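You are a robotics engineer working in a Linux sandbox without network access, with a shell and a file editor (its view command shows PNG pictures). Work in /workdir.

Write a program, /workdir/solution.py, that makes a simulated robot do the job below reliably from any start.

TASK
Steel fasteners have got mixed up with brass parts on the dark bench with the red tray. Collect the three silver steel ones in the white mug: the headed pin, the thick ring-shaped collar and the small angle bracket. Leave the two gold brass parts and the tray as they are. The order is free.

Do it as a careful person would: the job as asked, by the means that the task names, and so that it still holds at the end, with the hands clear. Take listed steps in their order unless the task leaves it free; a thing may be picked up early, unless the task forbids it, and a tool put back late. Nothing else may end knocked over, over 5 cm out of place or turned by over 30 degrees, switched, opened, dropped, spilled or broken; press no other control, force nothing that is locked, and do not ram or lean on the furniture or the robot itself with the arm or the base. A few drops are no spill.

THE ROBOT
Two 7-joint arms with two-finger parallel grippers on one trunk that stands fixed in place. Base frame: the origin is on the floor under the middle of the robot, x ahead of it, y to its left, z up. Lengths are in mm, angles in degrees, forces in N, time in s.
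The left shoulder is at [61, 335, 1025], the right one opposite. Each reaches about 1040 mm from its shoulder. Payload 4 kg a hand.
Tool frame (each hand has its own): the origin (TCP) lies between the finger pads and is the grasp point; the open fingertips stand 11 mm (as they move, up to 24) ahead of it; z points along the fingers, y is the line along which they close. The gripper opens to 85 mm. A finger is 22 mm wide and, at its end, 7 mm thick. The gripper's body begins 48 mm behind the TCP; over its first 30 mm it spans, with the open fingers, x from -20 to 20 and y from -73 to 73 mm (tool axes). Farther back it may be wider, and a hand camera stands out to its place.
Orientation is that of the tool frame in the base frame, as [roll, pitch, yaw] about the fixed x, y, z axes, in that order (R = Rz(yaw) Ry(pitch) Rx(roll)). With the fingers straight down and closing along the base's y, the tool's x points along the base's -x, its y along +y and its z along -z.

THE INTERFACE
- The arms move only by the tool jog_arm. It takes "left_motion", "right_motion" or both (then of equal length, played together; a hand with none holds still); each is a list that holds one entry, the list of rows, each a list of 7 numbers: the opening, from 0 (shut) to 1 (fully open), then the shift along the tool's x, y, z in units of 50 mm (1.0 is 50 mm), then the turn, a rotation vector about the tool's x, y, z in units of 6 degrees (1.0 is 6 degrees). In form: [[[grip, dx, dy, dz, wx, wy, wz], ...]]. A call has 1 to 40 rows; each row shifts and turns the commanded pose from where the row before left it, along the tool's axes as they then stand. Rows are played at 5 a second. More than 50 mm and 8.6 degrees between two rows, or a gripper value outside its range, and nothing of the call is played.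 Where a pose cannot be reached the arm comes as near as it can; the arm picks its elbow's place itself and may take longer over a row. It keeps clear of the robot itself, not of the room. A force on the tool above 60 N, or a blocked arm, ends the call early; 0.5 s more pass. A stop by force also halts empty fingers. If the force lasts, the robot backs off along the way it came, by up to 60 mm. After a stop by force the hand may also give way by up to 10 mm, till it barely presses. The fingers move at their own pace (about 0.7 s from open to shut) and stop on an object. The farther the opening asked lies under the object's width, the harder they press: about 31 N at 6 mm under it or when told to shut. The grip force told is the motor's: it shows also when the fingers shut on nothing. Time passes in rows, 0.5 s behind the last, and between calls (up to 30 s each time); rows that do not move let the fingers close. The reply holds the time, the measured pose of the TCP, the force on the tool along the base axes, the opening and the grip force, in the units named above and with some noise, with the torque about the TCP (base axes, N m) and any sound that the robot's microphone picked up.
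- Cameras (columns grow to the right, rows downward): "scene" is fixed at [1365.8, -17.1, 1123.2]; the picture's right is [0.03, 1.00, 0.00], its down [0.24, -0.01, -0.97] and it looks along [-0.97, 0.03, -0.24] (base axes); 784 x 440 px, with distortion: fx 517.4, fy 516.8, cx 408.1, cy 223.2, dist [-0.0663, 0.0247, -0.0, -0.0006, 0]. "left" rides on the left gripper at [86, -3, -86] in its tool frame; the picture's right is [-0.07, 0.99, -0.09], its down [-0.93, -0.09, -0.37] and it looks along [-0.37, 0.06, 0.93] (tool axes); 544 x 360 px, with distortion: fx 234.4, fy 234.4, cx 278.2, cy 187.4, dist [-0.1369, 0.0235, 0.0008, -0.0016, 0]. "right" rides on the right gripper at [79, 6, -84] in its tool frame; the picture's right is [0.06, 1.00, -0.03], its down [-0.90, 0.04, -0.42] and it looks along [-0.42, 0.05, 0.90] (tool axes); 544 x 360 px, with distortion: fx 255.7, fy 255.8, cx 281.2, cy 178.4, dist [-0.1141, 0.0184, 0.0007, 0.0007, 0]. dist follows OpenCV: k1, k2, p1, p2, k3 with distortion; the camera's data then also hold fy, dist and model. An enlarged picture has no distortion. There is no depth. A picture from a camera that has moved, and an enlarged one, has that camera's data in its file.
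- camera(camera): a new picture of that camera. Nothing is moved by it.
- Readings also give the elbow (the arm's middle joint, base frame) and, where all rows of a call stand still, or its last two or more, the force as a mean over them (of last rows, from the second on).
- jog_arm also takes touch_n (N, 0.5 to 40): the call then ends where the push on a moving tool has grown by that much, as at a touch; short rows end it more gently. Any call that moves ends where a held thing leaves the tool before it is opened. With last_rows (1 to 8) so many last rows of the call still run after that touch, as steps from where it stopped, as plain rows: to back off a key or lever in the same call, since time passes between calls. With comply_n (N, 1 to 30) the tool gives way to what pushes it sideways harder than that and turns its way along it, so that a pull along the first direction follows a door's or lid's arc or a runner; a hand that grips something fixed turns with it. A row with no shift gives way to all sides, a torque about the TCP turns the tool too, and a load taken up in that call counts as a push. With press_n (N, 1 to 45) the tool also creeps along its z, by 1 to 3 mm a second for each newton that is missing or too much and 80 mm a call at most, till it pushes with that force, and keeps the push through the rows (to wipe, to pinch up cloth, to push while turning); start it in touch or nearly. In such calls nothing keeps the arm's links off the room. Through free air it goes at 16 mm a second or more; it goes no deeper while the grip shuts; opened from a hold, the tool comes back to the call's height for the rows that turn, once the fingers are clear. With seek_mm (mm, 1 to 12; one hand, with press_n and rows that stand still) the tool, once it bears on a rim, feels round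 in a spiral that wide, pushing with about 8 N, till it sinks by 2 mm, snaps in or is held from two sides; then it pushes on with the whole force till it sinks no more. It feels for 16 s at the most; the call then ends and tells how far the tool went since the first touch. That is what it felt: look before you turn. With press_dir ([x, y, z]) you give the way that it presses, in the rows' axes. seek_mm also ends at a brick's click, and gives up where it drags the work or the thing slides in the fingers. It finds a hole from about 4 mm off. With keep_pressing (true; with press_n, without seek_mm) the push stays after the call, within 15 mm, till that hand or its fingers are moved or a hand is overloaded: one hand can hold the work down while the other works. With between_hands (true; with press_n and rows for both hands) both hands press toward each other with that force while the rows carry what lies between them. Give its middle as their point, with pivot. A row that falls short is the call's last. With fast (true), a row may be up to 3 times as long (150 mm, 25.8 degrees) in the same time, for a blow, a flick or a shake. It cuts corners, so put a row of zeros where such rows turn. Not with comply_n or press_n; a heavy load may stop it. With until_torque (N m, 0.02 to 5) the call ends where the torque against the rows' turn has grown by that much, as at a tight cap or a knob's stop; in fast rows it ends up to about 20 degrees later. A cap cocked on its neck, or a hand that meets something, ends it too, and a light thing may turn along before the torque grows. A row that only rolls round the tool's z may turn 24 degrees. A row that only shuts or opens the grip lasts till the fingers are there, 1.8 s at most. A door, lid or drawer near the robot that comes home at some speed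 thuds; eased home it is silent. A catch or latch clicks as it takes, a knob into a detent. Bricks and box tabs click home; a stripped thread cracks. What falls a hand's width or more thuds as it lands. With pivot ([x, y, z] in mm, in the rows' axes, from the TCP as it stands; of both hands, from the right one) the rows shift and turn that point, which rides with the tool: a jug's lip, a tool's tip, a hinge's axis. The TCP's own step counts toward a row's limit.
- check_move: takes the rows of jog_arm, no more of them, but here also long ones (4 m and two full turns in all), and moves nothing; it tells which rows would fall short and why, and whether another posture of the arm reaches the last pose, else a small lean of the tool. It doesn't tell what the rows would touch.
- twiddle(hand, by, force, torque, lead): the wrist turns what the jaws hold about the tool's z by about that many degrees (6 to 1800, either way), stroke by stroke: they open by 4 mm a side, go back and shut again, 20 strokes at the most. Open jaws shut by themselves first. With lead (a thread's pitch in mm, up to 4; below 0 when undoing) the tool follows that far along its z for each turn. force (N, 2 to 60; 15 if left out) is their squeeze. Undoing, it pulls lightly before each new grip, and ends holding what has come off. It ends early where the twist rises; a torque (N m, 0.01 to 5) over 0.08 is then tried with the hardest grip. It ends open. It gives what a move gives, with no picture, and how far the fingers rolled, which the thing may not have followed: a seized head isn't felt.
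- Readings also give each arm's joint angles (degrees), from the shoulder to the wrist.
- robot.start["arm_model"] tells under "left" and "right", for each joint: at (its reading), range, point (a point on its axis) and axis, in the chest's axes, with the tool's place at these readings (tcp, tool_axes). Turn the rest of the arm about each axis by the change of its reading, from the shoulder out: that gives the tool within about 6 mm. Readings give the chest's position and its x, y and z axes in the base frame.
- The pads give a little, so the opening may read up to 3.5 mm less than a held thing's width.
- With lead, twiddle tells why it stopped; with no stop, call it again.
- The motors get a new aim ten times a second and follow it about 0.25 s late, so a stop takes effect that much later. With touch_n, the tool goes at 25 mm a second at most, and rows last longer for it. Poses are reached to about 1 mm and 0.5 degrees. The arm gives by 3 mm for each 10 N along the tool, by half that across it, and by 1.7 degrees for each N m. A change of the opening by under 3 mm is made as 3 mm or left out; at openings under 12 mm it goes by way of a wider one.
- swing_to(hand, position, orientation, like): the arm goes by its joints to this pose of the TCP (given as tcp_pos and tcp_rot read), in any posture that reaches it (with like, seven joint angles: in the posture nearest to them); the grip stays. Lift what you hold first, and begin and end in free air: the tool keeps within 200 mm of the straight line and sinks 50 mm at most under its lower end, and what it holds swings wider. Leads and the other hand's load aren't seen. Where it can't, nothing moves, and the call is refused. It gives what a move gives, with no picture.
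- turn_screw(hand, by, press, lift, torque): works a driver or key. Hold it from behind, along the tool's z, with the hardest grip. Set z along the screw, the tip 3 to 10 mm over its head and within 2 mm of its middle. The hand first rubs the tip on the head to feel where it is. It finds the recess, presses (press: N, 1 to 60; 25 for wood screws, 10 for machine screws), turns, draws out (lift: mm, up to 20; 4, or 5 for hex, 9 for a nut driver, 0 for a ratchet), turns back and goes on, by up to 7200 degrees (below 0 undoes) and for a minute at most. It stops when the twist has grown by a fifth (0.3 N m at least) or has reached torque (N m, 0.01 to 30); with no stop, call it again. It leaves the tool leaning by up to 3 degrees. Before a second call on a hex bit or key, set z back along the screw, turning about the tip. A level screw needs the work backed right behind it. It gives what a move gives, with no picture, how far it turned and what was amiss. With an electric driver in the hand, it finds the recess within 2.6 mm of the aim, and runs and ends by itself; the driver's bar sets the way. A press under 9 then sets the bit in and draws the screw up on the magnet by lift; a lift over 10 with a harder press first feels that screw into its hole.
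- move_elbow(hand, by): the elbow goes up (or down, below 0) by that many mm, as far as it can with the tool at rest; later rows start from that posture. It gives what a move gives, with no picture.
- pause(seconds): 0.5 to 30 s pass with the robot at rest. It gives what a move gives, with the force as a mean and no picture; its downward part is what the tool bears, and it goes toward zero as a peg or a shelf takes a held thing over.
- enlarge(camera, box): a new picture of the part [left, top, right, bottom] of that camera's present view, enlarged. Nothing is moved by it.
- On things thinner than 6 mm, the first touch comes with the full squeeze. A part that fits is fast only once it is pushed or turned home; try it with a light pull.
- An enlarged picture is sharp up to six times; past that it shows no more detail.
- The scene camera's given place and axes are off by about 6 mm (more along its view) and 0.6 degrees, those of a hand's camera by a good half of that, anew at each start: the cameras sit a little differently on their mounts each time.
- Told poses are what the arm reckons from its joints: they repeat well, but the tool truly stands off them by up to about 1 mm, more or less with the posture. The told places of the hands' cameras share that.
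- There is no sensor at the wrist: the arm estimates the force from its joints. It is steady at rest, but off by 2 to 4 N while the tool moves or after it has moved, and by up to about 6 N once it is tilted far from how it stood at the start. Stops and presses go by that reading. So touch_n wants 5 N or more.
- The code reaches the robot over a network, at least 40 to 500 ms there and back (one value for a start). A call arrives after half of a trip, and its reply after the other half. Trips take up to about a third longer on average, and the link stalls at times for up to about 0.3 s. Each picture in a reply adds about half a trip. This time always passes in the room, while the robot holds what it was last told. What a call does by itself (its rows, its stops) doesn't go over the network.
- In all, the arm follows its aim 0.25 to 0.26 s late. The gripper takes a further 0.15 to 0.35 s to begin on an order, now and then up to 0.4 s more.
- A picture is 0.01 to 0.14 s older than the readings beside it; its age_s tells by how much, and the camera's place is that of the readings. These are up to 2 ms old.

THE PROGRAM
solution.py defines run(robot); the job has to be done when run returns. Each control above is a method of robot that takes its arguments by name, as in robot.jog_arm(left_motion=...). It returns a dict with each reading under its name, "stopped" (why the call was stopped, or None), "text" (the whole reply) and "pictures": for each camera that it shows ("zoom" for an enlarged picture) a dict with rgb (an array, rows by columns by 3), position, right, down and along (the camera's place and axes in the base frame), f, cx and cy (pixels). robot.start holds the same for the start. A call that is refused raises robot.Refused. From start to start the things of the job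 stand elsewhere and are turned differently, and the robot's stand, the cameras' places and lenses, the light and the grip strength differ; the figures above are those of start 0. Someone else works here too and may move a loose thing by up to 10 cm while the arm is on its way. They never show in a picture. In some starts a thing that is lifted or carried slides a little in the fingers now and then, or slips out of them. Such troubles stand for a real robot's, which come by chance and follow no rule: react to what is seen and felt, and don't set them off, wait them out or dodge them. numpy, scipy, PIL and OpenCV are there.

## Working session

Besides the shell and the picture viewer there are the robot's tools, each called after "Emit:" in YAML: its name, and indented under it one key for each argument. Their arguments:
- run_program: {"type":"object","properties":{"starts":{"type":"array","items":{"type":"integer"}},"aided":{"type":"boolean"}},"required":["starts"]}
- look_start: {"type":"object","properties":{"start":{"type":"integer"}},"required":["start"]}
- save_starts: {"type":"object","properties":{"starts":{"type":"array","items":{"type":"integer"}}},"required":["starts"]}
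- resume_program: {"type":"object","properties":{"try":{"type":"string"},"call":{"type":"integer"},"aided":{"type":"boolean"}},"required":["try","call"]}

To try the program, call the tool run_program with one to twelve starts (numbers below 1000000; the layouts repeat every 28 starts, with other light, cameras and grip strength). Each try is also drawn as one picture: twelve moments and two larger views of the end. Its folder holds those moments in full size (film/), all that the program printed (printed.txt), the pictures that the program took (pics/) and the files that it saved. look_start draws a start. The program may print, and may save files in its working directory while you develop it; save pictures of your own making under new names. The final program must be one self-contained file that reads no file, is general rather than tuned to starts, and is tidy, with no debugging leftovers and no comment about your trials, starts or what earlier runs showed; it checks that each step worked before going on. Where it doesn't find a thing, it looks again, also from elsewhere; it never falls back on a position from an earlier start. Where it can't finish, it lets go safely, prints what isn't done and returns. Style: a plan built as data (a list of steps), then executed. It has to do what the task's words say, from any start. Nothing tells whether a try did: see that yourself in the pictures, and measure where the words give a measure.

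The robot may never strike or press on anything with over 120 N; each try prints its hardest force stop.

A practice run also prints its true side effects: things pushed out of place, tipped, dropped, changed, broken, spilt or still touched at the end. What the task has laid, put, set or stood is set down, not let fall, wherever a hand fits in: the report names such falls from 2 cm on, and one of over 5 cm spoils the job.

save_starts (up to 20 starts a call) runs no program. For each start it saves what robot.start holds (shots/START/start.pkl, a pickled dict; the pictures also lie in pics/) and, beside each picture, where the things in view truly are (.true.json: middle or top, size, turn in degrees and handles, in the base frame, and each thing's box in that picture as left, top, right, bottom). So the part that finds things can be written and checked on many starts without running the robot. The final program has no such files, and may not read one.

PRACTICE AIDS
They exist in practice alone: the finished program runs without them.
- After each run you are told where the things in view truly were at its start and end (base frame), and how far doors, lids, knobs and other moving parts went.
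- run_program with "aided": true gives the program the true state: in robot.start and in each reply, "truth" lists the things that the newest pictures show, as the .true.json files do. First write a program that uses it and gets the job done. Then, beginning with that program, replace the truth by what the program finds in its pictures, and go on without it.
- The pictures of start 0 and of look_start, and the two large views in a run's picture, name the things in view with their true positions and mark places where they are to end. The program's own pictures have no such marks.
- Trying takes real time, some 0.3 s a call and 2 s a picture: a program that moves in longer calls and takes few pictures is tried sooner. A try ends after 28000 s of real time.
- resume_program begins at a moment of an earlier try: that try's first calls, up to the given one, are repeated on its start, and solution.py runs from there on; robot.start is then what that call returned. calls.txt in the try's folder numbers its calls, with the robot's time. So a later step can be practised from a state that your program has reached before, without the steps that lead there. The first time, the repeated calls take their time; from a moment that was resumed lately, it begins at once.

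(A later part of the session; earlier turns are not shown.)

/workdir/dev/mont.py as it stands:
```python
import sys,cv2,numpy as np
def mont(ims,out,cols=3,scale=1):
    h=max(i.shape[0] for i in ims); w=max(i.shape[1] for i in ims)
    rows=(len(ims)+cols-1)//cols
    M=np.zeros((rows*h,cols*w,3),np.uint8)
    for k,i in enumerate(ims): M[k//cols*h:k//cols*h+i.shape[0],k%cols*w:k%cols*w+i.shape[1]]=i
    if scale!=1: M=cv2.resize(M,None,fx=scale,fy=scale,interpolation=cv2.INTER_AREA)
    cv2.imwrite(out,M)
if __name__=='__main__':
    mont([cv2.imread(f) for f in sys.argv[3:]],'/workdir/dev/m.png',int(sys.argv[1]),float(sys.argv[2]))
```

```bash
cd /workdir && cat src/20_arm.py src/30_planner.py
```

```text
# ---------------------------------------------------------------- the arms

class Arm:
    """One arm with its gripper and hand camera."""

    def __init__(self, robot, side):
        self.robot, self.side = robot, side
        self.reply = robot.start
        self.opening = FULL_OPEN
        model = robot.start["arm_model"][side]
        shoulder, elbow, wrist = np.array(model["point"])[[1, 3, 5]]
        self.shoulder = shoulder + robot.start["chest position"]
        self.links = length(elbow - shoulder), length(wrist - elbow), length(model["tcp"] - wrist)
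        self.lens = View(robot.start["pictures"][side], screens=[(gripper(round(self.width)), self.pose)])
        self.eye = self.pose.inverse() @ self.lens.pose
        self.mount_error = Pose()
        self.load = None

    @property
    def pose(self):
        angles = self.reply[self.side + "_tcp_rot"]
        return Pose(np.array(self.reply[self.side + "_tcp_pos"], float),
                    Rotation.from_euler("xyz", angles, degrees=True).as_matrix())

    @property
    def width(self):
        return self.reply[self.side + "_grip_width"]

    def strain(self, poses):
        """How awkward poses are with the elbow up; infinite unless they lie well inside the joints' ranges."""
        upper, fore, hand = self.links
        x, y, z = np.moveaxis(poses.R, -1, 0)
        span = poses.p - hand * z - self.shoulder
        far, out = length(span)[..., None], unit(span)
        side = unit(np.cross(Z, out))
        cos = np.clip((upper ** 2 + far ** 2 - fore ** 2) / (2 * upper * far), -1, 1)
        forearm = unit(span - upper * (cos * out + np.sqrt(1 - cos ** 2) * np.cross(out, side)))
        bend, twist = angle(forearm, z), angle(np.cross(forearm, z), side)
        roll = np.degrees(np.arctan2(dot(forearm, y), dot(forearm, x)))
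        reached = ((far[..., 0] > 275) & (far[..., 0] < upper + fore - 10) & (span[..., 2] > -90)
                   & (bend > 15) & (bend < 110) & (twist < 105) & (abs(roll) < 150))
        cramped = np.maximum(abs(far[..., 0] - 510) - 170, 0)
        return np.where(reached, 0.2 * angle(z, -Z) + 0.04 * abs(roll) + 0.03 * twist + 0.1 * cramped, np.inf)

    def bearing(self, place):
        out = place - self.shoulder
        return np.degrees(np.arctan2(out[..., 1], out[..., 0]))

    def coordinates(self, pose):
        """Place, lean and yaw; the yaw is counted so that the wrist never has to pass its stop."""
        lean = swing(-Z, pose.R[:, 2])
        x = turn(-lean) @ pose.R[:, 0]
        ahead = self.bearing(pose.p - self.links[2] * pose.R[:, 2])
        return np.r_[pose.p, lean, ahead + (np.degrees(np.arctan2(x[1], x[0])) - ahead + 180) % 360 - 180]

    def between(self, start, goal, step, twist, eased=True):
        """Poses from start to goal, at most step mm and twist degrees apart."""
        first = self.coordinates(start)
        change = self.coordinates(goal) - first
        count = max(length(change[:3]) / step, (length(change[3:6]) + abs(change[6])) / twist)
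        count = int(count * np.pi / 2) + 2 if eased else int(count) + 1
        share = np.arange(1, count + 1) / count
        if eased:
            share = (1 - np.cos(np.pi * share)) / 2
        return [Pose(c[:3], attitude(c[3:6], c[6])) for c in first + np.outer(share, change)]

    def rows(self, goals, step, twist, eased=True):
        rows, here = [], self.pose
        for goal in goals:
            for there in self.between(here, goal, step, twist, eased):
                move = here.inverse() @ there
                rows.append(np.r_[self.opening / FULL_OPEN, move.p / 50, turn_vector(move.R) / 6].tolist())
                here = there
        return rows

    def play(self, rows, **options):
        """Plays rows; gives the reason if they were stopped."""
        for first in range(0, len(rows), 40):
            self.reply = self.robot.jog_arm(**{self.side + "_motion": [rows[first:first + 40]]}, **options)
            if self.load and not self.opening and (self.width < 0.8 or "left the tool" in self.reply["text"]):
                raise Trouble("it slipped out of the fingers")
            if self.reply["stopped"]:
                return self.reply["stopped"]
        return None

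    def can_follow(self, goals):
        rows = self.rows(goals, 150, 30, eased=False)
        try:
            told = self.robot.check_move(**{self.side + "_motion": [rows[:40]]})
        except self.robot.Refused:
            return False
        if "would fall short" in told["text"]: print("CHECK", told["text"][:300])  # DEV
        return "would fall short" not in told["text"]

    def rest(self):
        return [[self.opening / FULL_OPEN] + [0.0] * 6] * 2

    def move(self, *goals, step=40.0):
        stopped = self.play(self.rows(goals, step, 8.4) + self.rest())
        if stopped:
            raise Trouble(f"the {self.side} arm {stopped}")
        if length(self.pose.p - goals[-1].p) > 6 or turn_between(self.pose, goals[-1]) > 3:
            raise Trouble(f"the {self.side} arm fell short")

    def settle(self, goal):
        for _ in range(2):
            if length(self.pose.p - goal.p) > 0.4:
                self.move(goal)

    def feel(self, goal, step):
        """Moves slowly towards goal, till something stops the tool twice at one place. Tells if it got there."""
        for _ in range(6):
            before = self.pose.p
            stopped = self.play(self.rows([goal], step, 3, eased=False) + self.rest(), touch_n=6)
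            if stopped: print("TOUCH", self.pose.p, goal.p - self.pose.p, self.reply[self.side + "_ft_force"])  # DEV
            if not stopped or length(self.pose.p - before) < 3 or length(self.pose.p - goal.p) < 3:
                break
        return length(self.pose.p - goal.p) < 3.5

    def grip(self, opening):
        """Drives the fingers to an opening and gives the width at which they come to rest."""
        self.opening = float(np.clip(opening, 0, FULL_OPEN))
        self.play(self.rest())
        for _ in range(3):
            before = self.width
            if abs(before - self.opening) < 0.7:
                break
            self.reply = self.robot.pause(seconds=0.5)
            if abs(self.width - before) < 0.7:
                break
        return self.width

    def unwind(self, goal):
        """Goes by the joints to a posture with the elbow up and the wrist in mid range."""
        first_axis = self.robot.start["arm_model"][self.side]["axis"][0][2]
        try:
            self.reply = self.robot.swing_to(
                hand=self.side, position=goal.p.tolist(),
                orientation=Rotation.from_matrix(goal.R).as_euler("xyz", degrees=True).tolist(),
                like=[float(first_axis * self.bearing(goal.p)), 15, 0, 85, 0, 60, 0])
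        except self.robot.Refused:
            print("TOUCH unwind refused")  # DEV
            self.move(goal)

    def raise_elbow(self):
        """Brings the elbow back up if it has wandered out to the side."""
        wrist = self.pose(-self.links[2] * Z)
        if abs(dot(self.reply[self.side + "_elbow"] - self.shoulder, heading(self.bearing(wrist) + 90))) > 90:
            before = self.reply[self.side + "_elbow"]  # DEV
            with suppress(self.robot.Refused):
                self.reply = self.robot.move_elbow(hand=self.side, by=100)
            print("ELBOW", before, self.reply[self.side + "_elbow"], dot(self.reply[self.side + "_elbow"] - self.shoulder, heading(self.bearing(wrist) + 90)))  # DEV

    def things(self):
        """The gripper and what it holds, in the tool frame."""
        return [Thing(gripper(round(self.width)), Pose())] + ([self.load] if self.load else [])

    def hang(self, pose):
        """How far the hand and its load reach down from the TCP in a pose."""
        corners = np.concatenate([CAMERA.corners] + [at(shape.corners) for shape, at in self.things()])
        return -(corners @ pose.R[2]).min()

    def picture(self, at=None, radius=0.0):
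        """A picture from the hand; with a place, an enlarged one of what lies round it."""
        box = np.zeros((2, 2))
        if at is not None:
            local = (self.pose @ self.eye).inverse()(at)
            middle = self.lens.pixels(local)
            half = max(self.lens.focal[0] * radius * length(local) / local[2] ** 2, 32) * np.array([1.5, 1])
            box = np.clip([middle - half, middle + half], 0, self.lens.size).astype(int)
        if (box[1] - box[0]).min() < 32 or (box[1] - box[0]).min() > 0.8 * self.lens.size.min():
            return self.robot.camera(camera=self.side)["pictures"][self.side]
        return self.robot.enlarge(camera=self.side, box=box.ravel().tolist())["pictures"]["zoom"]

    def look(self, at=None, radius=0.0, screens=()):
        own = [Thing(shape, self.pose @ pose) for shape, pose in self.things()]
        return View(self.picture(at, radius), self.mount_error, own + list(screens))

    def calibrate(self):
        """Finds from a picture of the fingers how the camera truly sits on the hand."""
        for opening in (70, 40, FULL_OPEN):
            self.grip(opening)
            view = View(self.picture(self.pose(5 * Z), 42))
            pads = fit_pads(view, self.width, self.pose)
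            print("PADS", self.side, pads.share, pads.pose.p - self.pose.p)  # DEV
            if pads.share[0] > 0.7:
                self.mount_error = view.pose.inverse() @ self.pose @ pads.pose.inverse() @ view.pose
                break
        self.grip(FULL_OPEN)


# ---------------------------------------------------------------- ways to take a part and bring it into the mug

# For each part: closing line, width along it, and spots for the pads to cover, all in the part's frame.
PINCHES = {
    "bracket": [(Y, 2, grid([-16, -6, 6, 16], [19], [6])), (Z, 2, grid([-16, 0, 16], [-12], [-11])),
                (X, 52, [(0, 14, -7), (0, 16, 2)])],
    "collar": [(Y, 36, [(0, 0, 2)]), (Z, 18, [(-10, 0, 0)])],
    "pin": [(Y, 14, [(0, 0, 10), (0, 0, 3), (0, 0, -5)]), (Y, 26, [(0, 0, -16)]), (Z, 40, [(0, 0, 0)])],
}
# Where such a spot may lie on a pad: off its middle line, and back from its tip.
PAD_SPOTS = [(0, 8), (0, 6), (0, 4), (5, 6), (-5, 6), (7, 3.5), (-7, 3.5)]
# How much wider than the part the fingers come down, and how far they keep from other things; the roomiest first.
LEEWAYS = [(24, 6.0), (13, 3.0), (7, 1.2)]
MOST_LEAN = 52
LEAST_PLAY = 1.4
HEADROOM = 16.0
TILTS = attitude(leans(40, 7), 0)
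OVER_RIM = np.arange(-24.0, 32.0, 2.0)
AROUND = heading(np.arange(0, 360, 10))


@dataclass(frozen=True, eq=False)
class Grip:
    """A part as it sits in the tool frame, the fingers' width on it, and how poor that hold is."""
    load: Thing
    width: float
    cost: float = 0.0


@dataclass
class Transfer:
    """Which arm takes a part how, and the tool's poses for taking it and for letting it go."""
    cost: float
    arm: Arm
    grip: Grip
    opening: float
    pick: Pose
    drop: Pose
    into_mug: bool = True


@lru_cache(maxsize=None)
def grips_of(name):
    """All grips on a part, with the stack of the tool's poses in the part's frame."""
    shape, grips, tools = STEEL[name], [], []
    for axis, width, spots in PINCHES[name]:
        tip = tip_reach(width)
        for spot, y, about, (aside, back) in product(spots, (axis, -axis), range(0, 360, 10), PAD_SPOTS):
            z = turn(about * axis) @ np.roll(axis, 1)
            x = np.cross(y, z)
            tool = Pose(spot + aside * x + (back - tip) * z, np.column_stack([x, y, z]))
            held = tool.inverse()(shape.skin)
            if not np.any((abs(held[:, 1]) > width / 2 + 0.5) & (abs(held[:, 0]) < 13) & (held[:, 2] < tip + 2)):
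                grips.append(Grip(Thing(shape, tool.inverse()), width, (8 - back) ** 2 + abs(aside)))
                tools.append(tool)
    spins = [Pose(R=turn(spin * Z)) for spin in (range(0, 360, 15) if shape.round else [0])]
    cants = [Pose(18 * Z, turn(cant * X)) @ Pose(-(18 + abs(cant) / 4) * Z) for cant in (0, 7, -7)]
    tools = stacked(tools)
    return grips * len(spins) * len(cants), stacked([spin @ tools @ cant for spin in spins for cant in cants])


@lru_cache(maxsize=None)
def hand_outline(width):
    """For each tilt, height over the rim and level direction: how far the hand stands out below the rim."""
    hand = gripper(width)
    points = np.concatenate([joined(hand.creases)[0], hand.corners, CAMERA.corners])
    return np.array([[(tilted[tilted[:, 2] + height < 2] @ AROUND.T).max(axis=0, initial=-np.inf)
                      for height in OVER_RIM] for tilted in points @ TILTS.swapaxes(1, 2)])


@lru_cache(maxsize=None)
def passage(grip):
    """For each tilt and height: the middle and radius of the smallest upright tube round the part and the fingers
    below the rim, and how far below the rim the part reaches."""
    part = grip.load.pose(grip.load.shape.corners) @ TILTS.swapaxes(1, 2)
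    outline = np.maximum(hand_outline(grip.width), (part @ AROUND.T).max(axis=1)[:, None] + 1.5)
    middle = 2 * outline @ AROUND / len(AROUND)
    for step in 3 * 0.8 ** np.arange(22):
        middle += step * AROUND[(outline - middle @ AROUND.T).argmax(axis=-1)]
    return middle, (outline - middle @ AROUND.T).max(axis=-1), -part[..., 2].min(axis=1)[:, None] - OVER_RIM


def drops(arm, grip, mug, aside=0 * X):
    """Costs and poses for letting a part go in the mug: as deep, as roomy and as easy on the arm as can be.
    aside: the direction in which it goes off the mug's middle, as far as there is room."""
    middle, radius, depth = passage(grip)
    play, fall = mug.shape.bore - radius, mug.shape.depth - depth
    costs = 0.6 * fall + 1.5 * np.maximum(fall - 45, 0) + 6 * np.maximum(5 - play, 0)
    costs[(play < LEAST_PLAY) | (depth < 5) | (fall < 0)] = np.inf
    tilt, yaw = grid(np.flatnonzero(costs.min(axis=1) < np.inf), range(0, 360, 20)).astype(int).T
    height, spins = costs.argmin(axis=1)[tilt], turn(np.outer(yaw, Z))
    places = mug.pose.p + np.outer(mug.shape.height + OVER_RIM[height], Z) - rotated(spins, middle[tilt, height])
    poses = Pose(places + np.outer(np.maximum(play[tilt, height] - 3, 0), aside), spins @ TILTS[tilt])
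    above = poses.shifted(np.outer(depth[tilt, height] + HEADROOM, Z))
    return costs[tilt, height] + np.maximum(arm.strain(poses), arm.strain(above)), poses


def stand_off(pick):
    """The pose from which the hand goes straight in along its fingers."""
    return pick.shifted(pick.R[:, 2] * 42 / pick.R[2, 2])


class Planner:
    """Seeks ways to move one part among the other things."""

    def __init__(self, name, arms, mug, obstacles):
        self.shape, self.arms, self.mug, self.obstacles = STEEL[name], arms, mug, obstacles
        self.grips, self.tools = grips_of(name)
        self.best_drop = lru_cache(maxsize=None)(self.best_drop)

    def best_drop(self, arm, grip):
        costs, poses = drops(arm, grip, self.mug)
        return (costs.min(), poses[costs.argmin()]) if len(costs) else (np.inf, None)

    def picks(self, part):
        """(cost, arm, grip, tool pose) of each grip that an arm reaches; the first arm is preferred."""
        tools = part @ self.tools
        upright = np.flatnonzero((angle(tools.R[..., 2], -Z) < MOST_LEAN) & (abs(tools.R[:, 2, 1]) < 0.4))
        tools = tools[upright]
        askew = (0.5 * length((tools(18 * Z) - part.p)[:, :2]) + 150 * abs(tools.R[:, 2, 1])
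                 + 0.1 * angle(tools.R[..., 2], -Z))
        for rank, arm in enumerate(self.arms):
            costs = 12 * rank + askew + np.maximum(arm.strain(tools), arm.strain(tools.shifted(125 * Z)))
            for i in np.flatnonzero(costs < np.inf):
                yield costs[i] + self.grips[upright[i]].cost, arm, self.grips[upright[i]], tools[i]

    def has_room(self, part, tool, width, opening, margin):
        ground = part(self.shape.corners)[:, 2].min()
        for pose, shape in ((tool, gripper(width)), (tool, gripper(opening)), (tool, CAMERA),
                            (stand_off(tool), gripper(opening)), (stand_off(tool), CAMERA)):
            if pose(shape.corners)[:, 2].min() < ground + 2.2:
                return False
            points = pose(shape.skin)
            points = points[points[:, 2] < ground + 110]
            points[:, 2] = np.maximum(points[:, 2], ground + margin + 4)
            if any(other.clearance(at.inverse()(points)) < margin for other, at in self.obstacles):
                return False
        return True

    def deliveries(self, part, most=np.inf):
        """Transfers into the mug, the best first."""
        options = []
        for cost, arm, grip, tool in self.picks(part):
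            drop_cost, drop = self.best_drop(arm, grip)
            options += [(Transfer(cost + drop_cost + 8 * rank, arm, grip, grip.width + gap, tool, drop), margin)
                        for rank, (gap, margin) in enumerate(LEEWAYS)]
        for way, margin in sorted(options, key=lambda option: option[0].cost):
            if way.cost < most and self.has_room(part, way.pick, way.grip.width, way.opening, margin):
                yield way

    def shifts(self, part, spots, most=np.inf):
        """Transfers that set the part down, turned, at one of the spots from which it goes well into the mug."""
        gap, margin = LEEWAYS[-1]
        picks = sorted(self.picks(part), key=lambda pick: pick[0])
        picks = list(islice((pick for pick in picks
                             if self.has_room(part, pick[3], pick[2].width, pick[2].width + gap, margin)), 200))
        tilt = swing(part.R[:, 2], Z)
        axes = turn(tilt) @ part.R if length(tilt) < 45 else part.R
        rise = -(self.shape.corners @ axes[2]).min()
        for yaw, spot in product((0, 30, -30, 60, -60, 90, -90), spots if picks else []):
            goal = Pose(spot + rise * Z, turn(yaw * Z) @ axes)
            skin = goal(self.shape.skin) + 14 * Z
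            if (all(other.clearance(at.inverse()(skin)) > 12 for other, at in self.obstacles)
                    and any(self.deliveries(goal, most))):
                for cost, arm, grip, tool in picks:
                    drop = goal @ grip.load.pose.inverse()
                    if (max(arm.strain(drop), arm.strain(drop.shifted(125 * Z))) < np.inf
                            and self.has_room(goal, drop, grip.width, grip.width + gap, 4.0)):
                        yield Transfer(cost, arm, grip, grip.width + gap, tool, drop, into_mug=False)
```

```bash
cd /workdir && cat src/15_view.py dev/rec.py dev/main.py dev/t15.py dev/t16.py
```

```text
# ---------------------------------------------------------------- pictures

class View:
    """A picture with its camera. screens: (shape, pose) of things that may hide others in it."""

    def __init__(self, picture, mount_error=Pose(), screens=()):
        self.rgb = np.asarray(picture["rgb"], np.float32)
        self.size = np.array(self.rgb.shape[1::-1])
        self.focal = np.array([picture["f"], picture.get("fy", picture["f"])])
        self.centre = np.array([picture["cx"], picture["cy"]]) - 0.5
        self.dist = np.array(picture.get("dist", np.zeros(5)), float)
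        self.soft = cv2.GaussianBlur(self.rgb, (0, 0), 0.8)
        axes = Rotation.from_matrix(np.column_stack([picture["right"], picture["down"], picture["along"]]))
        self.pose = Pose(np.array(picture["position"], float), axes.as_matrix()) @ mount_error
        self.screens = list(screens)

    def pixels(self, local):
        """Where points given in the camera's frame show; those out of its field land far outside."""
        x, y = np.moveaxis(local[..., :2] / np.maximum(local[..., 2:], 1.0), -1, 0)
        k1, k2, p1, p2, k3 = self.dist
        r = np.minimum(x * x + y * y, 4.0)
        radial = 1 + r * (k1 + r * (k2 + r * k3))
        bent = np.stack([x * radial + 2 * p1 * x * y + p2 * (r + 2 * x * x),
                         y * radial + 2 * p2 * x * y + p1 * (r + 2 * y * y)], axis=-1)
        return bent * self.focal + self.centre

    def project(self, points):
        return self.pixels((points - self.pose.p) @ self.pose.R)

    def shows(self, points):
        at = self.project(points)
        shown = np.all((at > 2) & (at < self.size - 3), axis=-1)
        for shape, pose in self.screens:
            shown &= ~shape.hit(pose.inverse()(points), (self.pose.p - points) @ pose.R, near=0.015, far=1)
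        return shown

    def colours(self, at):
        where = [at[..., 1], at[..., 0]]
        return np.stack([map_coordinates(self.soft[..., c], where, order=1, mode="nearest") for c in range(3)], -1)

    def top_view(self, middle, half, cell):
        """The picture laid onto the level plane round middle: places, their colours, and which are seen."""
        steps = np.arange(-half, half + cell / 2, cell)
        places = middle + grid(steps, steps, [0]).reshape(len(steps), len(steps), 3)
        return places, self.colours(self.project(places)), self.shows(places)


# ---------------------------------------------------------------- fitting shapes to pictures

@dataclass
class Match:
    """Edge points of a shape, with where a picture shows an edge beside each."""
    view: View
    points: np.ndarray
    normals: np.ndarray
    found: np.ndarray
    scale: np.ndarray
    extent: np.ndarray
    clearness: np.ndarray

    def gaps(self, pose, size):
        return dot(self.view.project(pose(self.points * size)) - self.found, self.normals) / self.scale


def match_edges(view, shape, pose, size, reach):
    """Seeks the best edge in the picture within reach mm across each edge point of a shape."""
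    points, tangents = shape.edges(pose.inverse()(view.pose.p), pose.R[2])
    seen = view.shows(pose(points))
    points, tangents = points[seen], tangents[seen]
    at = view.project(pose(points * size))
    along = view.project(pose(points * size + tangents)) - at
    scale = view.focal[0] / ((pose(points) - view.pose.p) @ view.pose.R[:, 2])
    extent = shape.spacing * np.minimum(length(along) / scale, 1)
    along = unit(along)
    normals = along[:, ::-1] * [-1, 1]
    reach = np.maximum(reach * scale, 2.0)[:, None]
    steps = np.arange(-int(reach.max(initial=2)) - 2, int(reach.max(initial=2)) + 3)
    rungs = at[:, None] + steps[:, None] * normals[:, None]
    strips = np.stack([view.colours(rungs + s * along[:, None]) for s in (-1.5, 0, 1.5)])
    strength = shape.contrast(np.gradient(strips.mean(axis=0), axis=1)) - length(strips[2] - strips[0]) / 3
    before, here, after = strength[:, :-2], strength[:, 1:-1], strength[:, 2:]
    offsets = steps[1:-1] + (after - before) / np.maximum(2 * (2 * here - before - after), 1e-6)
    peaks = np.maximum(here, 0) * ((here >= before) & (here > after) & (abs(offsets) <= reach))
    best = np.arange(len(at)), np.argmax(np.sqrt(peaks) * np.exp(-0.7 * (steps[1:-1] / reach) ** 2), axis=1)
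    found = at + np.where(peaks[best] > 0, offsets[best], 0)[:, None] * normals
    return Match(view, points, normals, found, scale, extent, peaks[best] ** 2 / (peaks[best] ** 2 + 4.0 ** 2))


@dataclass
class Fit:
    """A fitted pose and size, with the mm of its edges that each picture should show and does show."""
    shape: Shape
    pose: Pose
    size: float
    due: np.ndarray
    shown: np.ndarray

    @property
    def share(self):
        return self.shown / np.maximum(self.due, 40)

    @property
    def score(self):
        return float(np.mean(self.shown - 0.3 * self.due))


def fit(views, shape, prior, level=4.0, height=0.3, tilt=0.05, yaw=5.0, size=0.002, reaches=(3, 2, 1.2),
        scale=1.0, axes=np.eye(3)):
    """Fits a shape's edges to pictures. The figures say how far the prior may well be off (mm, degrees, share).
    Of several pictures, each may be shifted a little against the others."""
    give, change = np.array([level, level, height, tilt, tilt, yaw]), np.zeros(7 + 2 * len(views))
    discord = 0.5 * (len(views) > 1)

    def state(change):
        return prior.nudged(change[:6] * give, axes), scale + change[6] * size

    def matches_within(reach):
        return [match_edges(view, shape, *state(change), reach) for view in views]

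    def gaps(change, matches):
        pose, shifts = state(change), discord * change[7:].reshape(-1, 2)
        return [(m.gaps(*pose) + m.normals @ shift, m.clearness * m.extent) for m, shift in zip(matches, shifts)]

    def errors(change, matches, slack):
        gap, weight = joined(gaps(change, matches))
        return np.r_[change, np.sign(gap) * np.sqrt(np.log1p((gap / slack) ** 2) * weight / 4)]

    for reach in reaches:
        change = least_squares(errors, change, args=(matches_within(reach), reach / 3),
                               method="lm", max_nfev=8 * len(change), xtol=1e-3, ftol=1e-3).x
    near = max(reaches[-1], 1.2)
    matches = matches_within(near)
    shown = [np.sum(weight * np.exp(-(gap / near) ** 2)) for gap, weight in gaps(change, matches)]
    return Fit(shape, *state(change), np.array([m.extent.sum() for m in matches]), np.array(shown))


def best_fit(views, shape, priors, **give):
    """The best of the fits from several priors; the first one stands unless another is clearly better."""
    first, *others = (fit(views, shape, prior, **give) for prior in priors)
    return max([first] + [other for other in others if other.score > 1.1 * first.score + 5], key=lambda one: one.score)


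def fit_pads(view, opening, tool):
    """The pose at which the tool seems to stand in a picture of its own fingers."""
    pads = PadSides(opening)
    points, tangents = (column[::3] for column in pads.outline)
    inward = np.cross(tangents, X)
    shifts = grid(np.arange(-15, 15.1), np.arange(-15, 15.1), np.arange(-15, 15.1, 2)) @ view.pose.R.T
    inside, outside = (view.colours(view.project(tool(points + s * 1.1 * inward) + shifts[:, None])) for s in (1, -1))
    likeness = np.tanh(pads.contrast(inside - outside) / 25).sum(axis=1)
    return fit([view], pads, tool.shifted(shifts[likeness.argmax()]), height=4, tilt=0.2, yaw=0.2, reaches=(1.5, 1, 0.7))


# ---------------------------------------------------------------- finding things

def is_red(rgb):
    return (rgb[..., 0] > 45) & (rgb[..., 0] > 1.55 * rgb[..., 1:].max(axis=-1))


def is_gold(rgb):
    red, green, blue = np.moveaxis(rgb, -1, 0)
    return (green > 0.66 * red) & (green > 45) & (blue < 0.67 * green)


def spot_tray(views):
    """The tray's rough pose: where a red rectangle of its size explains the pictures best, at any bench height."""
    cell, best, pose = 8.0, 0.0, None
    steps = np.arange(-21, 22) * cell
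    around = grid(steps, steps, [0]).reshape(len(steps), len(steps), 3)
    stencils = {yaw: np.all(abs(around @ turn(yaw * Z)) <= TRAY.SIZE / 2, axis=-1) for yaw in range(0, 180, 6)}
    for z in range(620, 960, 12):
        votes = 0.0
        for view in views:
            places, colours, seen = view.top_view(np.array([640.0, 0, z]), 560, cell)
            votes = votes + seen * unit(view.pose.p - places)[..., 2] ** 2 * np.where(is_red(colours), 1.0, -0.7)
        for yaw, stencil in stencils.items():
            fringe = cv2.dilate(stencil.astype(np.uint8), np.ones((5, 5), np.uint8)) & ~stencil
            score = cv2.filter2D(votes, -1, (stencil * 1.0 - fringe) / stencil.sum())
            if score.max() > best:
                best = score.max()
                pose = Pose(places.reshape(-1, 3)[score.argmax()] - 24 * Z, turn(yaw * Z))
    print("TRAY", best)  # DEV
    return pose if best > 0.4 else None


def spot_mugs(views, middle, half):
    """Poses, the likeliest first, at which the pictures show a bright ring like the mug's rim."""
    cell, votes = 3.0, 0.0
    ring = heading(np.arange(0, 360, 18))[:, :2] / cell
    for view in views:
        places, colours, seen = view.top_view(middle + MUG.height * Z, half, cell)
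        white = np.log(colours.min(axis=-1) + 20)
        rim, beyond, whole = (
            np.sort([np.roll(image, shift, (0, 1)) for shift in np.rint(radius * ring).astype(int)], axis=0)
            for image, radius in ((cv2.dilate(white, None), MUG.radius - 3), (white, MUG.radius + 9), (seen, MUG.radius)))
        votes = votes + cv2.dilate(whole[3] * np.maximum(rim[4] - beyond[8], -0.2), np.ones((5, 5), np.uint8))
    votes, places = cv2.GaussianBlur(votes, (0, 0), 1.5).ravel(), places.reshape(-1, 3)
    for _ in range(4):
        if votes.max() > 0.2:
            place = places[votes.argmax()]
            print("MUG?", place, votes.max())  # DEV
            yield Pose(place - MUG.height * Z)
            votes[length(places - place) < 50] = 0


def fit_mug(views, rough):
    rough = next(spot_mugs(views[:1], rough.p, 90), rough)
    return fit(views, MUG, rough, level=10, height=5, yaw=0.01, size=0.03, reaches=(8, 5, 3, 1.5))


def spot_handle(view, mug):
    """The mug's pose, turned so that its x points along the handle."""
    headings = np.arange(0, 360, 5)
    spokes = mug.p + 78 * Z + np.arange(48, 68, 3)[:, None, None] * heading(headings)
    white = view.colours(view.project(spokes)).min(axis=-1)
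    ridge = (white - np.maximum(np.roll(white, 4, axis=1), np.roll(white, -4, axis=1))).mean(axis=0)
    return Pose(mug.p, turn(headings[ridge.argmax()] * Z))


def mug_bottom(view, mug):
    """How strong the edges are in the bottom of the mug, spot by spot."""
    places, colours, _ = view.top_view(mug.p + 15 * Z, 32, 0.5)
    shade = np.log(cv2.GaussianBlur(colours.mean(axis=-1), (0, 0), 1.2) + 15)
    return np.hypot(*np.gradient(shade, 0.5)) * (length((places - mug.p)[..., :2]) < 31)


def has_new_edges(now, before):
    return np.count_nonzero(now > 1.5 * cv2.dilate(before, None, iterations=3) + 0.025) > 140


def spot_brass(view, ground, half):
    """Places of the golden things within half mm of a place on the ground."""
    places, colours, seen = view.top_view(ground + 26 * Z, half, 2.0)
    count, labels = cv2.connectedComponents((is_gold(colours) & seen).astype(np.uint8))
    blobs = [places[labels == label] for label in range(1, count)]
    return [blob.mean(axis=0) - 26 * Z for blob in blobs if 25 < len(blob) < 300]


def edge_field(colours, seen):
    """For each cell, how clearly an edge runs through it and which way (as the doubled angle)."""
    soft = cv2.GaussianBlur(colours, (0, 0), 0.8)
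    dx, dy = np.gradient(soft, axis=0), np.gradient(soft, axis=1)
    weight = cv2.erode(seen.astype(np.uint8), None, iterations=2) / (dot(dx, dx) + dot(dy, dy) + 7.0 ** 2)
    return (np.stack([dot(dy, dy) - dot(dx, dx), -2 * dot(dx, dy)], axis=-1) * weight[..., None]).astype(np.float32)


def edge_stencil(shape, pose, eye, middle, cell, span):
    """The edge field that a shape should make on the level plane round middle."""
    points, tangents = shape.edges(pose.inverse()(eye), pose.R[2])
    rays = pose(np.stack([points, points + shape.spacing * tangents])) - eye
    start, end = (eye - middle + rays * (middle[2] - eye[2]) / rays[..., 2:])[..., :2]
    (dx, dy), extent = (end - start).T, length(end - start) + 1e-6
    stencil = np.zeros((2 * span + 1, 2 * span + 1, 2), np.float32)
    cells = np.clip(np.rint(start / cell).astype(int) + span, 0, 2 * span)
    np.add.at(stencil, tuple(cells.T), np.stack([dx * dx - dy * dy, 2 * dx * dy], axis=-1) / extent[:, None])
    crowding = cv2.GaussianBlur(length(stencil), (0, 0), 1.2) * 3 / cell
    return stencil / np.maximum(crowding, 1)[..., None]


def spot_part(view, shape, ground, half, askew=False):
    """Ways, the likeliest first, in which a steel part may lie within half mm of a place on the ground."""
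    cell, span = 1.25, 36
    middle = ground + 15 * Z
    places, colours, seen = view.top_view(middle, (span + int(half / cell)) * cell, cell)
    brass = cv2.dilate(cv2.erode(is_gold(colours).astype(np.uint8), None), None, iterations=2)
    edges = edge_field(colours, seen & (brass == 0))
    shifts, guesses, given = places[span:-span, span:-span] - middle, [], []
    for rest in shape.rests(askew):
        stencil = edge_stencil(shape, rest.shifted(ground), view.pose.p, middle, cell, span)
        scores = cv2.matchTemplate(edges, stencil, cv2.TM_CCORR) - 0.3 * length(stencil).sum()
        peaks = (scores > 8) & (scores == cv2.dilate(scores, None, iterations=6))
        guesses += [(score, rest.shifted(ground + shift)) for score, shift in zip(scores[peaks], shifts[peaks])]
    for score, pose in sorted(guesses, key=lambda guess: -guess[0])[:300]:
        if all(length(pose.p - other.p) > 8 or turn_between(pose, other) > 25 for other in given):
            given.append(pose)
            if looks_steel(view, shape, pose):
                yield score, pose


def looks_steel(view, shape, pose):
    """Whether a thing shows neither golden nor as red as the bare tray (steel mirrors some red)."""
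    outline = cv2.convexHull(np.rint(view.project(pose(shape.corners))).astype(np.int32))
    colours = view.soft[cv2.fillConvexPoly(np.zeros(view.rgb.shape[:2], np.uint8), outline, 1) > 0]
    return is_red(colours).sum() < 0.8 * len(colours) and is_gold(colours).sum() < 0.2 * len(colours)




def overlaps(view, thing, other):
    """Whether two things cover each other in a picture."""
    points = (other.pose.inverse() @ thing.pose)(thing.shape.skin)
    return other.shape.hit(points, other.pose.inverse()(view.pose.p) - points, near=-np.inf).mean() > 0.15

import pickle, time, traceback
np.set_printoptions(precision=1, suppress=True, linewidth=150)
class Rec:
    """dev: records all pictures with the arms' state and the truth"""
    def __init__(s, robot):
        s._r=robot; s.start=robot.start; s.Refused=robot.Refused; s.last=robot.start; s.tag=''; s.out=0; s.low=2000; s.truth=robot.start.get('truth')
        s.log=[dict(tag='start',start=robot.start)]
    def __getattr__(s,name):
        def call(**k):
            r=getattr(s._r,name)(**k)
            if 'left_tcp_pos' in r: s.last=r; s.out=max(s.out,r['left_elbow'][1],-r['right_elbow'][1]); s.low=min(s.low,r['left_elbow'][2],r['right_elbow'][2])
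            if r.get('truth'): s.truth=r['truth']
            for l in r['text'].split('\n'):
                if 'sound' in l or 'heard' in l: print('SOUND',s.last['time_s'],l[:150])
            if name in('camera','enlarge'):
                tag=s.tag or '/'.join(f.name for f in traceback.extract_stack()[-5:-2])
                s.log.append(dict(tag=tag,cam=k['camera'],pic=list(r['pictures'].values())[0],truth=r.get('truth'),zoom=name=='enlarge',state={a:b for a,b in s.last.items() if a not in('pictures','text','truth','arm_model')}))
            return r
        return call
    def T(s): return {x['name']:x for x in s.truth}
    def save(s): pickle.dump(s.log,open('log_all.pkl','wb'))
    def check(s,n,pose):
        N={'bracket':'angle bracket','pin':'headed pin','collar':'steel collar','mug':'lathe mug'}[n]; t=s.T().get(N)
        if t is None: print('   ERR',n,'NOT IN VIEW'); return
        c=np.array(t.get('centre',t.get('top')))-(7*Z if n=='mug' else 0)
        print('   ERR',n,pose.p-c,'yaw %.0f'%((np.degrees(np.arctan2(pose.R[1,0],pose.R[0,0]))-t['yaw']+180)%360-180),'tilt %.0f/%s'%(angle(pose.R[:,2],Z),t.get('tilt')))

np.set_printoptions(precision=2, legacy="1.25")
import builtins
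_lines=[]
def print(*a):
    _lines.append(' '.join(str(x) for x in a))
_run=run
def run(robot):
    robot=Rec(robot)
    try: _run(robot)
    finally:
        print('DEV elbow out %.0f low %.0f'%(robot.out,robot.low),'pics',len(robot.log)); robot.save(); open('full.txt','w').write('\n'.join(_lines))
        builtins.print('\n'.join(l[:130] for l in _lines if l.startswith(('put the','find the','get the','take the','Not','TOUCH','check the','DEV','CRASH','SCR'))))
from off import *
class R0:
    def __init__(s,st): s.start=st
st=pickle.load(open('shots/13/start.pkl','rb'))
arms=[Arm(R0(st),x) for x in('left','right')]
print(arms[0].links)
tray=Pose(np.array([763.6,-90.2,759.1]),turn(88*Z)); mug=Pose(np.array([672,142,759.]),turn(112*Z))
th=[Thing(TRAY,tray),Thing(MUG,mug),Thing(BRASS,Pose(np.array([810,-7,763.]))),Thing(BRASS,Pose(np.array([806,-172,763.])))]
d=STEEL['pin'].downs[1]
for yaw in range(0,360,90):
    R=turn((32+yaw)*Z)@turn(swing(d,-Z)); print(R[:,2])
R=turn((32+270)*Z)@turn(swing(d,-Z))
p=Pose(np.array([826,-127,773.8]),R)
P=Planner('pin',arms,th[1],th)
pk=sorted(P.picks(p),key=lambda x:x[0]); print(len(pk))
from collections import Counter
print(Counter((a.side,g.width) for c,a,g,t in pk))
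for obs in ([0],[3],[]):
    P.obstacles=[th[i] for i in obs]
    ok=[(c,a,g,t) for c,a,g,t in pk if P.has_room(p,t,g.width,g.width+7,1.2)]
    print(obs,Counter((a.side,g.width) for c,a,g,t in ok))
    for c,a,g,t in ok[:3]: print('  ',round(c),a.side,g.width,a.coordinates(t),P.best_drop(a,g)[0])
import cProfile,pstats
P=Planner('pin',arms,th[1],th)
def f():
    t=time.time(); w=next(P.deliveries(p,100),None); print(w and w.cost,time.time()-t)
    w=next(P.shifts(p,tray(grid([0,40,-40,80],[40,0,-40],[4])),90),None); print(w and w.cost,time.time()-t)
    w=next(P.deliveries(p),None); print(w and w.cost,time.time()-t)
cProfile.run('f()','/tmp/prof'); pstats.Stats('/tmp/prof').sort_stats('cumtime').print_stats(14)
from off import *
from collections import Counter
class R0:
    def __init__(s,st): s.start=st
rng=np.random.default_rng(0); C=Counter()
for s in map(int,sys.argv[1:]):
    tr=sum([json.load(open(f))['things'] for f in glob.glob(f'shots/{s}/pics/*.true.json')],[])
    pin=true(tr,'pin'); mugp=true(tr,'mug')
    tray=pin@Pose(np.array([0,30,-24.])); st=pickle.load(open(f'shots/{s}/start.pkl','rb'))
    arms=sorted([Arm(R0(st),x) for x in('left','right')],key=lambda a:length(a.shoulder-mugp.p))
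    th=[Thing(TRAY,tray),Thing(MUG,mugp),Thing(BRASS,tray@Pose(np.array([-80,-45,4.]))),Thing(BRASS,tray@Pose(np.array([85,-45,4.])))]
    for n,home in (('bracket',(80,30,4)),('collar',(-80,30,4)),('pin',(0,-30,4))):
      for k,down in enumerate(STEEL[n].downs):
        for _ in range({'pin':[6,20],'collar':[6,6],'bracket':[10,3,2,2,5]}[n][k]):
            while 1:
                yaw=rng.uniform(0,360)
                loc=Pose(home+rng.uniform(5,80)*heading(rng.uniform(0,360))+Z*(STEEL[n].corners@down).max(),turn(yaw*Z)@turn(swing(down,-Z))); p=tray@loc
                sk=p(STEEL[n].skin); sk[:,2]=tray.p[2]+25
                if np.all(abs(loc.p[:2])<[126,86]) and min(o.clearance(a.inverse()(sk)) for o,a in th)>.5: break
            t0=time.time(); P=Planner(n,arms,th[1],th); w=next(P.deliveries(p,100),None); r='direct'
            if w is None:
                w=next(P.shifts(p,tray(grid([0,40,-40,80],[40,0,-40],[4])),90),None); r='relay'
            if w is None: w=next(P.deliveries(p),None); r='poor'
            if w is None: w=next(P.shifts(p,tray(grid([0,40,-40,80],[40,0,-40],[4])),1e9),None); r='relay2'
            if w is None: r='NONE'
            C[n,k,r]+=1
            print(len(list(P.picks(p))),s,n,k,loc.p.round(),round(yaw),r,w and (round(w.cost),w.grip.width),'%.1fs'%(time.time()-t0))
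print(sorted(C.items()))
```

```bash
cd /workdir && grep -c "" runs/018_start*/full.txt; grep -n "INSPECT.*True" runs/018_start*/full.txt | head; grep -n "SCR\|put the\|WAY\|INSPECT\|ERR" runs/018_start37/full.txt | head -50; ls runs/018_start37 runs/018_start37/film; cat dev/off.py; cat dev/showpart.py
```

```text
runs/018_start37/full.txt:368
runs/018_start38/full.txt:207
runs/018_start40/full.txt:264
runs/018_start42/full.txt:269
35:INSPECT bracket 1 (153, array([0.95]), 0.994) False
37:INSPECT bracket 2 (193, array([0.94, 0.82]), 0.992) False
39:   ERR bracket [-0.91 -1.04  0.2 ] yaw -1 tilt 0/0
41:WAY bracket right 65 True 2 26 [543.5  -45.58 793.81  -0.    -0.01   0.    85.43] [ 587.44 -169.93  853.43  -14.    -24.25    0.     60.  ]
44:   ERR bracket [-0.18 -1.72  0.46] yaw -0 tilt 0/0
46:put the bracket in the mug: it slipped out of the fingers
54:INSPECT bracket 1 (153, array([0.95]), 0.991) False
56:INSPECT bracket 2 (191, array([0.95, 0.81]), 0.992) False
58:   ERR bracket [-0.64 -0.46  0.03] yaw 0 tilt 0/0
60:WAY bracket right 65 True 2 26 [544.8  -45.1  793.63  -0.    -0.01   0.    85.12] [ 587.39 -169.94  853.37  -14.    -24.25    0.     60.  ]
63:   ERR bracket [ 0.25 -1.    0.56] yaw 0 tilt 0/0
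66:SCR drop bracket [560. -89. 907.]
68:put the bracket in the mug: test drop
76:INSPECT bracket 1 (155, array([0.95]), 0.994) False
78:INSPECT bracket 2 (161, array([0.95, 0.78]), 0.992) False
80:   ERR bracket [-0.39 -0.63  0.42] yaw -0 tilt 0/0
82:put the bracket in the mug: no way to take the bracket
90:INSPECT bracket 1 (155, array([0.95]), 0.994) False
92:INSPECT bracket 2 (163, array([0.95, 0.79]), 0.992) False
94:   ERR bracket [-0.49 -0.63  0.43] yaw -0 tilt 0/0
96:put the bracket in the mug: no way to take the bracket
104:INSPECT bracket 1 (155, array([0.95]), 0.993) False
106:INSPECT bracket 2 (164, array([0.95, 0.8 ]), 0.991) False
108:   ERR bracket [-0.32 -0.71  0.52] yaw -0 tilt 0/0
110:put the bracket in the mug: no way to take the bracket
118:INSPECT bracket 1 (155, array([0.95]), 0.994) False
120:INSPECT bracket 2 (162, array([0.95, 0.79]), 0.992) False
122:   ERR bracket [-0.37 -0.68  0.41] yaw -0 tilt 0/0
124:put the bracket in the mug: no way to take the bracket
132:INSPECT bracket 1 (156, array([0.96]), 0.993) False
134:INSPECT bracket 2 (160, array([0.95, 0.78]), 0.991) False
136:   ERR bracket [-0.32 -0.76  0.5 ] yaw -0 tilt 0/0
138:put the bracket in the mug: no way to take the bracket
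146:INSPECT bracket 1 (155, array([0.95]), 0.994) False
148:INSPECT bracket 2 (166, array([0.95, 0.81]), 0.992) False
150:   ERR bracket [-0.38 -0.73  0.46] yaw -0 tilt 0/0
152:put the bracket in the mug: no way to take the bracket
160:INSPECT collar 1 (103, array([0.98]), 1.001) False
162:INSPECT collar 2 (106, array([0.97, 0.8 ]), 0.999) False
164:   ERR collar [-0.49 -0.54  0.48] yaw 94 tilt 0/0
166:WAY collar right 52 True 36 60 [534.36 107.32 787.71   7.07  -7.07   0.    45.  ] [ 583.51 -174.78  839.33   -0.     -0.      0.     20.  ]
169:   ERR collar [-0.34 -1.05  0.47] yaw 94 tilt 0/0
172:SCR drop collar [566. -73. 898.]
173:put the collar in the mug: test drop
181:INSPECT collar 1 (94, array([0.92]), 0.998) False
183:INSPECT collar 2 (101, array([0.9 , 0.81]), 0.998) False
185:   ERR collar [-0.76 -1.06  0.28] yaw 152 tilt 0/180
187:WAY collar right 64 True 36 49 [508.09 -54.92 787.5   -7.07  -7.07   0.   134.99] [ 583.57 -174.71  839.42   -0.     -0.      0.     20.  ]
190:   ERR collar [ 0.54 -1.48  0.27] yaw 152 tilt 0/180
195:   ERR collar [-0.66 -1.26 -0.25] yaw 106 tilt 6/170
runs/018_start37:
calls.txt
film
film.png
full.txt
log_all.pkl
pics
printed.txt
solution.py

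runs/018_start37/film:
00_0s.png
01_48s.png
02_76s.png
03_113s.png
04_164s.png
05_204s.png
06_294s.png
07_369s.png
08_511s.png
09_709s.png
10_787s.png
11_902s.png
import glob,pickle,time,json,sys,os
os.chdir('/workdir'); sys.path.insert(0,'dev')
src=''.join(open(f).read() for f in sorted(glob.glob('src/*.py')))
if os.environ.get('Q'): src=''.join(l for l in src.splitlines(True) if '# DEV' not in l)
open(f'/tmp/_a{os.getpid()}','w').write(src); os.system(f'cp /tmp/_a{os.getpid()} dev/_t{os.getpid()} && mv dev/_t{os.getpid()} dev/_all.py')
import _all; ALL=_all
from _all import *
from mont import mont
np.set_printoptions(precision=2, suppress=True, linewidth=170)
NAMES={'bracket':'angle bracket','pin':'headed pin','collar':'steel collar','bush':'brass bush','spacer':'hexagon spacer','tray':'red press tray','mug':'lathe mug'}
def load(d): return pickle.load(open(f'runs/{d}/log_all.pkl','rb'))
def tool(st,s): return Pose(np.array(st[s+'_tcp_pos']),Rotation.from_euler('xyz',st[s+'_tcp_rot'],degrees=True).as_matrix())
def view(e,m=Pose()):
    s=e['cam']; return View(e['pic'],m,[(gripper(e['state'][s+'_grip_width']),tool(e['state'],s))] if s!='scene' else [])
def startviews(st): return [view(dict(cam=c,pic=p,state=st)) for c,p in st['pictures'].items()]
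def true(truth,n):
    for t in truth:
        if t['name']==NAMES[n]:
            p=np.array(t.get('centre',t.get('top')))-Z*{'tray':15,'mug':7}.get(n,0)
            return Pose(p,turn(t['yaw']*Z))
def draw(v,items,txt='',scr=()):
    im=v.rgb[...,::-1].astype(np.uint8).copy()
    for sh,p in items:
        pts=p(sh.edges(p.inverse()(v.pose.p),p.R[2])[0]); pts=pts[v.shows(pts,scr)]
        for u in v.project(pts): cv2.circle(im,tuple(np.rint(u*16).astype(int)),14,(0,255,0),-1,cv2.LINE_AA,4)
    cv2.putText(im,txt,(5,20),0,.65,(0,255,255),2)
    return im
RUNS=['007_start3','007_start8','008_start6','008_start10','008_start11','008_start12','008_start14']

def mount_of(E):
    out=[]
    for e in E:
        v=view(e); v.screens=[]; s=e['cam']; T=tool(e['state'],s); f=fit_pads(v,e['state'][s+'_grip_width'],T)
        m=v.pose.inverse()@T@f.pose.inverse()@v.pose; out.append(np.r_[m.p,turn_vector(m.R),f.share])
    out=np.array(out); return Pose().nudged(np.median(out,0)),out
from off import *
ims=[]
for a in sys.argv[1:]:
    run,name,lo,n=a.split(':'); L=load(run); k=0
    for i,e in enumerate(L[1:],1):
        t=[t for t in e['truth'] if t['name']==NAMES[name]]
        if e['state']['time_s']<float(lo) or not t: continue
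        t=t[0]; v=view(e); c=np.array(t['centre'])
        if not v.shows(c): continue
        u=v.project(c); sc=v.focal[0]/((c-v.pose.p)@v.pose.R[:,2]); w=int(130*sc)
        im=cv2.resize(cv2.getRectSubPix(v.rgb[...,::-1].astype(np.uint8),(w,w),tuple(map(float,u))),(280,280),interpolation=cv2.INTER_CUBIC)
        cv2.putText(im,f"{run[-2:]}:{i} t{t['tilt']} {e['tag'].split('/')[0]}",(5,20),0,.6,(0,255,255),2); ims.append(im); k+=1
        if k==int(n): break
mont(ims,'dev/m.png',5,1)
```

View /workdir/runs/018_start37/film.png

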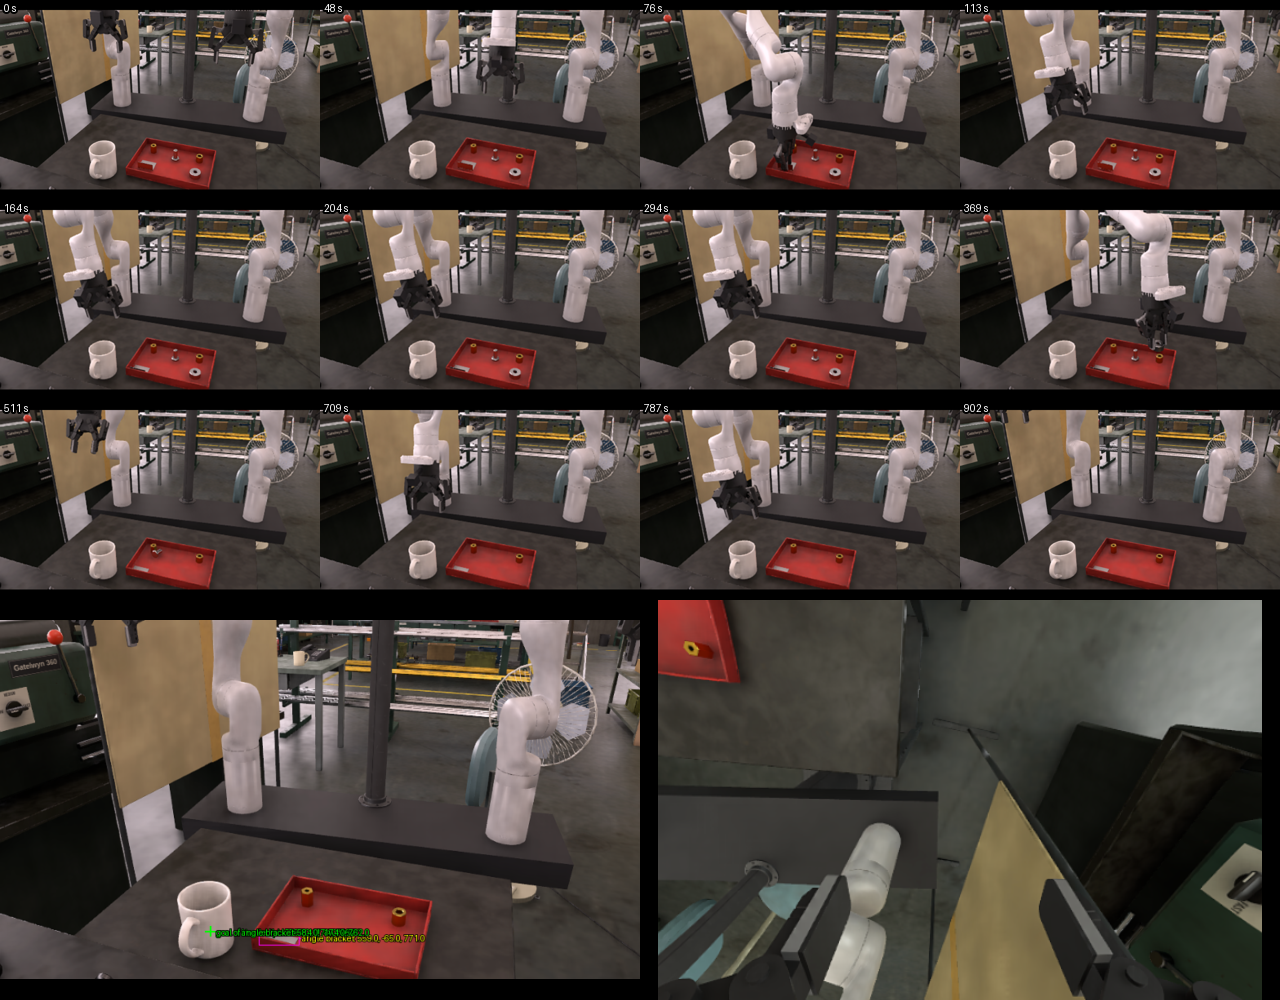

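```bash
cd /workdir && sed -n 60,83p runs/018_start37/full.txt; Q=1 python dev/showpart.py 018_start37:bracket:130:5; grep -n "" runs/018_start37/calls.txt | sed -n 85,130p | cut -c1-150
```

```text
WAY bracket right 65 True 2 26 [544.8  -45.1  793.63  -0.    -0.01   0.    85.12] [ 587.39 -169.94  853.37  -14.    -24.25    0.     60.  ]
-- 110 reach_for bracket
LAST [ 0.89 -0.53  0.53] [0.88]
   ERR bracket [ 0.25 -1.    0.56] yaw 0 tilt 0/0
-- 129 take bracket
-- 135 carry bracket
SCR drop bracket [560. -89. 907.]
SOUND 140.3 heard: thud
put the bracket in the mug: test drop
-- 149 check_mug bracket
MUGSEEN [-0.05 -0.15 -0.03] [0.98] [238.]
-- 152 find_part bracket
GUESS bracket 114 [553.49 -61.91 760.7 ] False
GUESS collar 102 [535.99 109.34 768.33] False
GUESS pin 42 [470.99  33.09 779.33] False
BRASS 2 tray [499.74  31.84 755.29] [0.97]
INSPECT bracket 1 (155, array([0.95]), 0.994) False
   rival 96
INSPECT bracket 2 (161, array([0.95, 0.78]), 0.992) False
   rival 90
   ERR bracket [-0.39 -0.63  0.42] yaw -0 tilt 0/0
-- 164 choose_transfer bracket
put the bracket in the mug: no way to take the bracket
-- 179 check_mug bracket
85:85 151.9 s enlarge
86:86 152.3 s check_move
87:87 155.4 s jog_arm
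88:88 155.5 s enlarge
89:89 157.9 s check_move
90:90 160.4 s jog_arm
91:91 160.6 s enlarge
92:92 161.8 s check_move
93:93 164.3 s jog_arm
94:94 164.4 s enlarge
95:95 173.2 s pause
96:96 175.3 s jog_arm
97:97 177.6 s swing_to
98:98 178.6 s jog_arm
99:99 178.8 s check_move
100:100 181.8 s jog_arm
101:101 182.0 s enlarge
102:102 182.3 s check_move
103:103 185.4 s jog_arm
104:104 185.6 s enlarge
105:105 188.1 s check_move
106:106 190.6 s jog_arm
107:107 190.8 s enlarge
108:108 191.9 s check_move
109:109 194.4 s jog_arm
110:110 194.6 s enlarge
111:111 203.5 s pause
112:112 205.6 s jog_arm
113:113 207.9 s swing_to
114:114 209.0 s jog_arm
115:115 209.2 s check_move
116:116 212.1 s jog_arm
117:117 212.2 s enlarge
118:118 212.6 s check_move
119:119 215.7 s jog_arm
120:120 215.9 s enlarge
121:121 218.5 s check_move
122:122 221.0 s jog_arm
123:123 221.2 s enlarge
124:124 222.4 s check_move
125:125 224.9 s jog_arm
126:126 225.1 s enlarge
127:127 234.2 s pause
128:128 236.3 s jog_arm
129:129 238.6 s swing_to
130:130 239.7 s jog_arm
```

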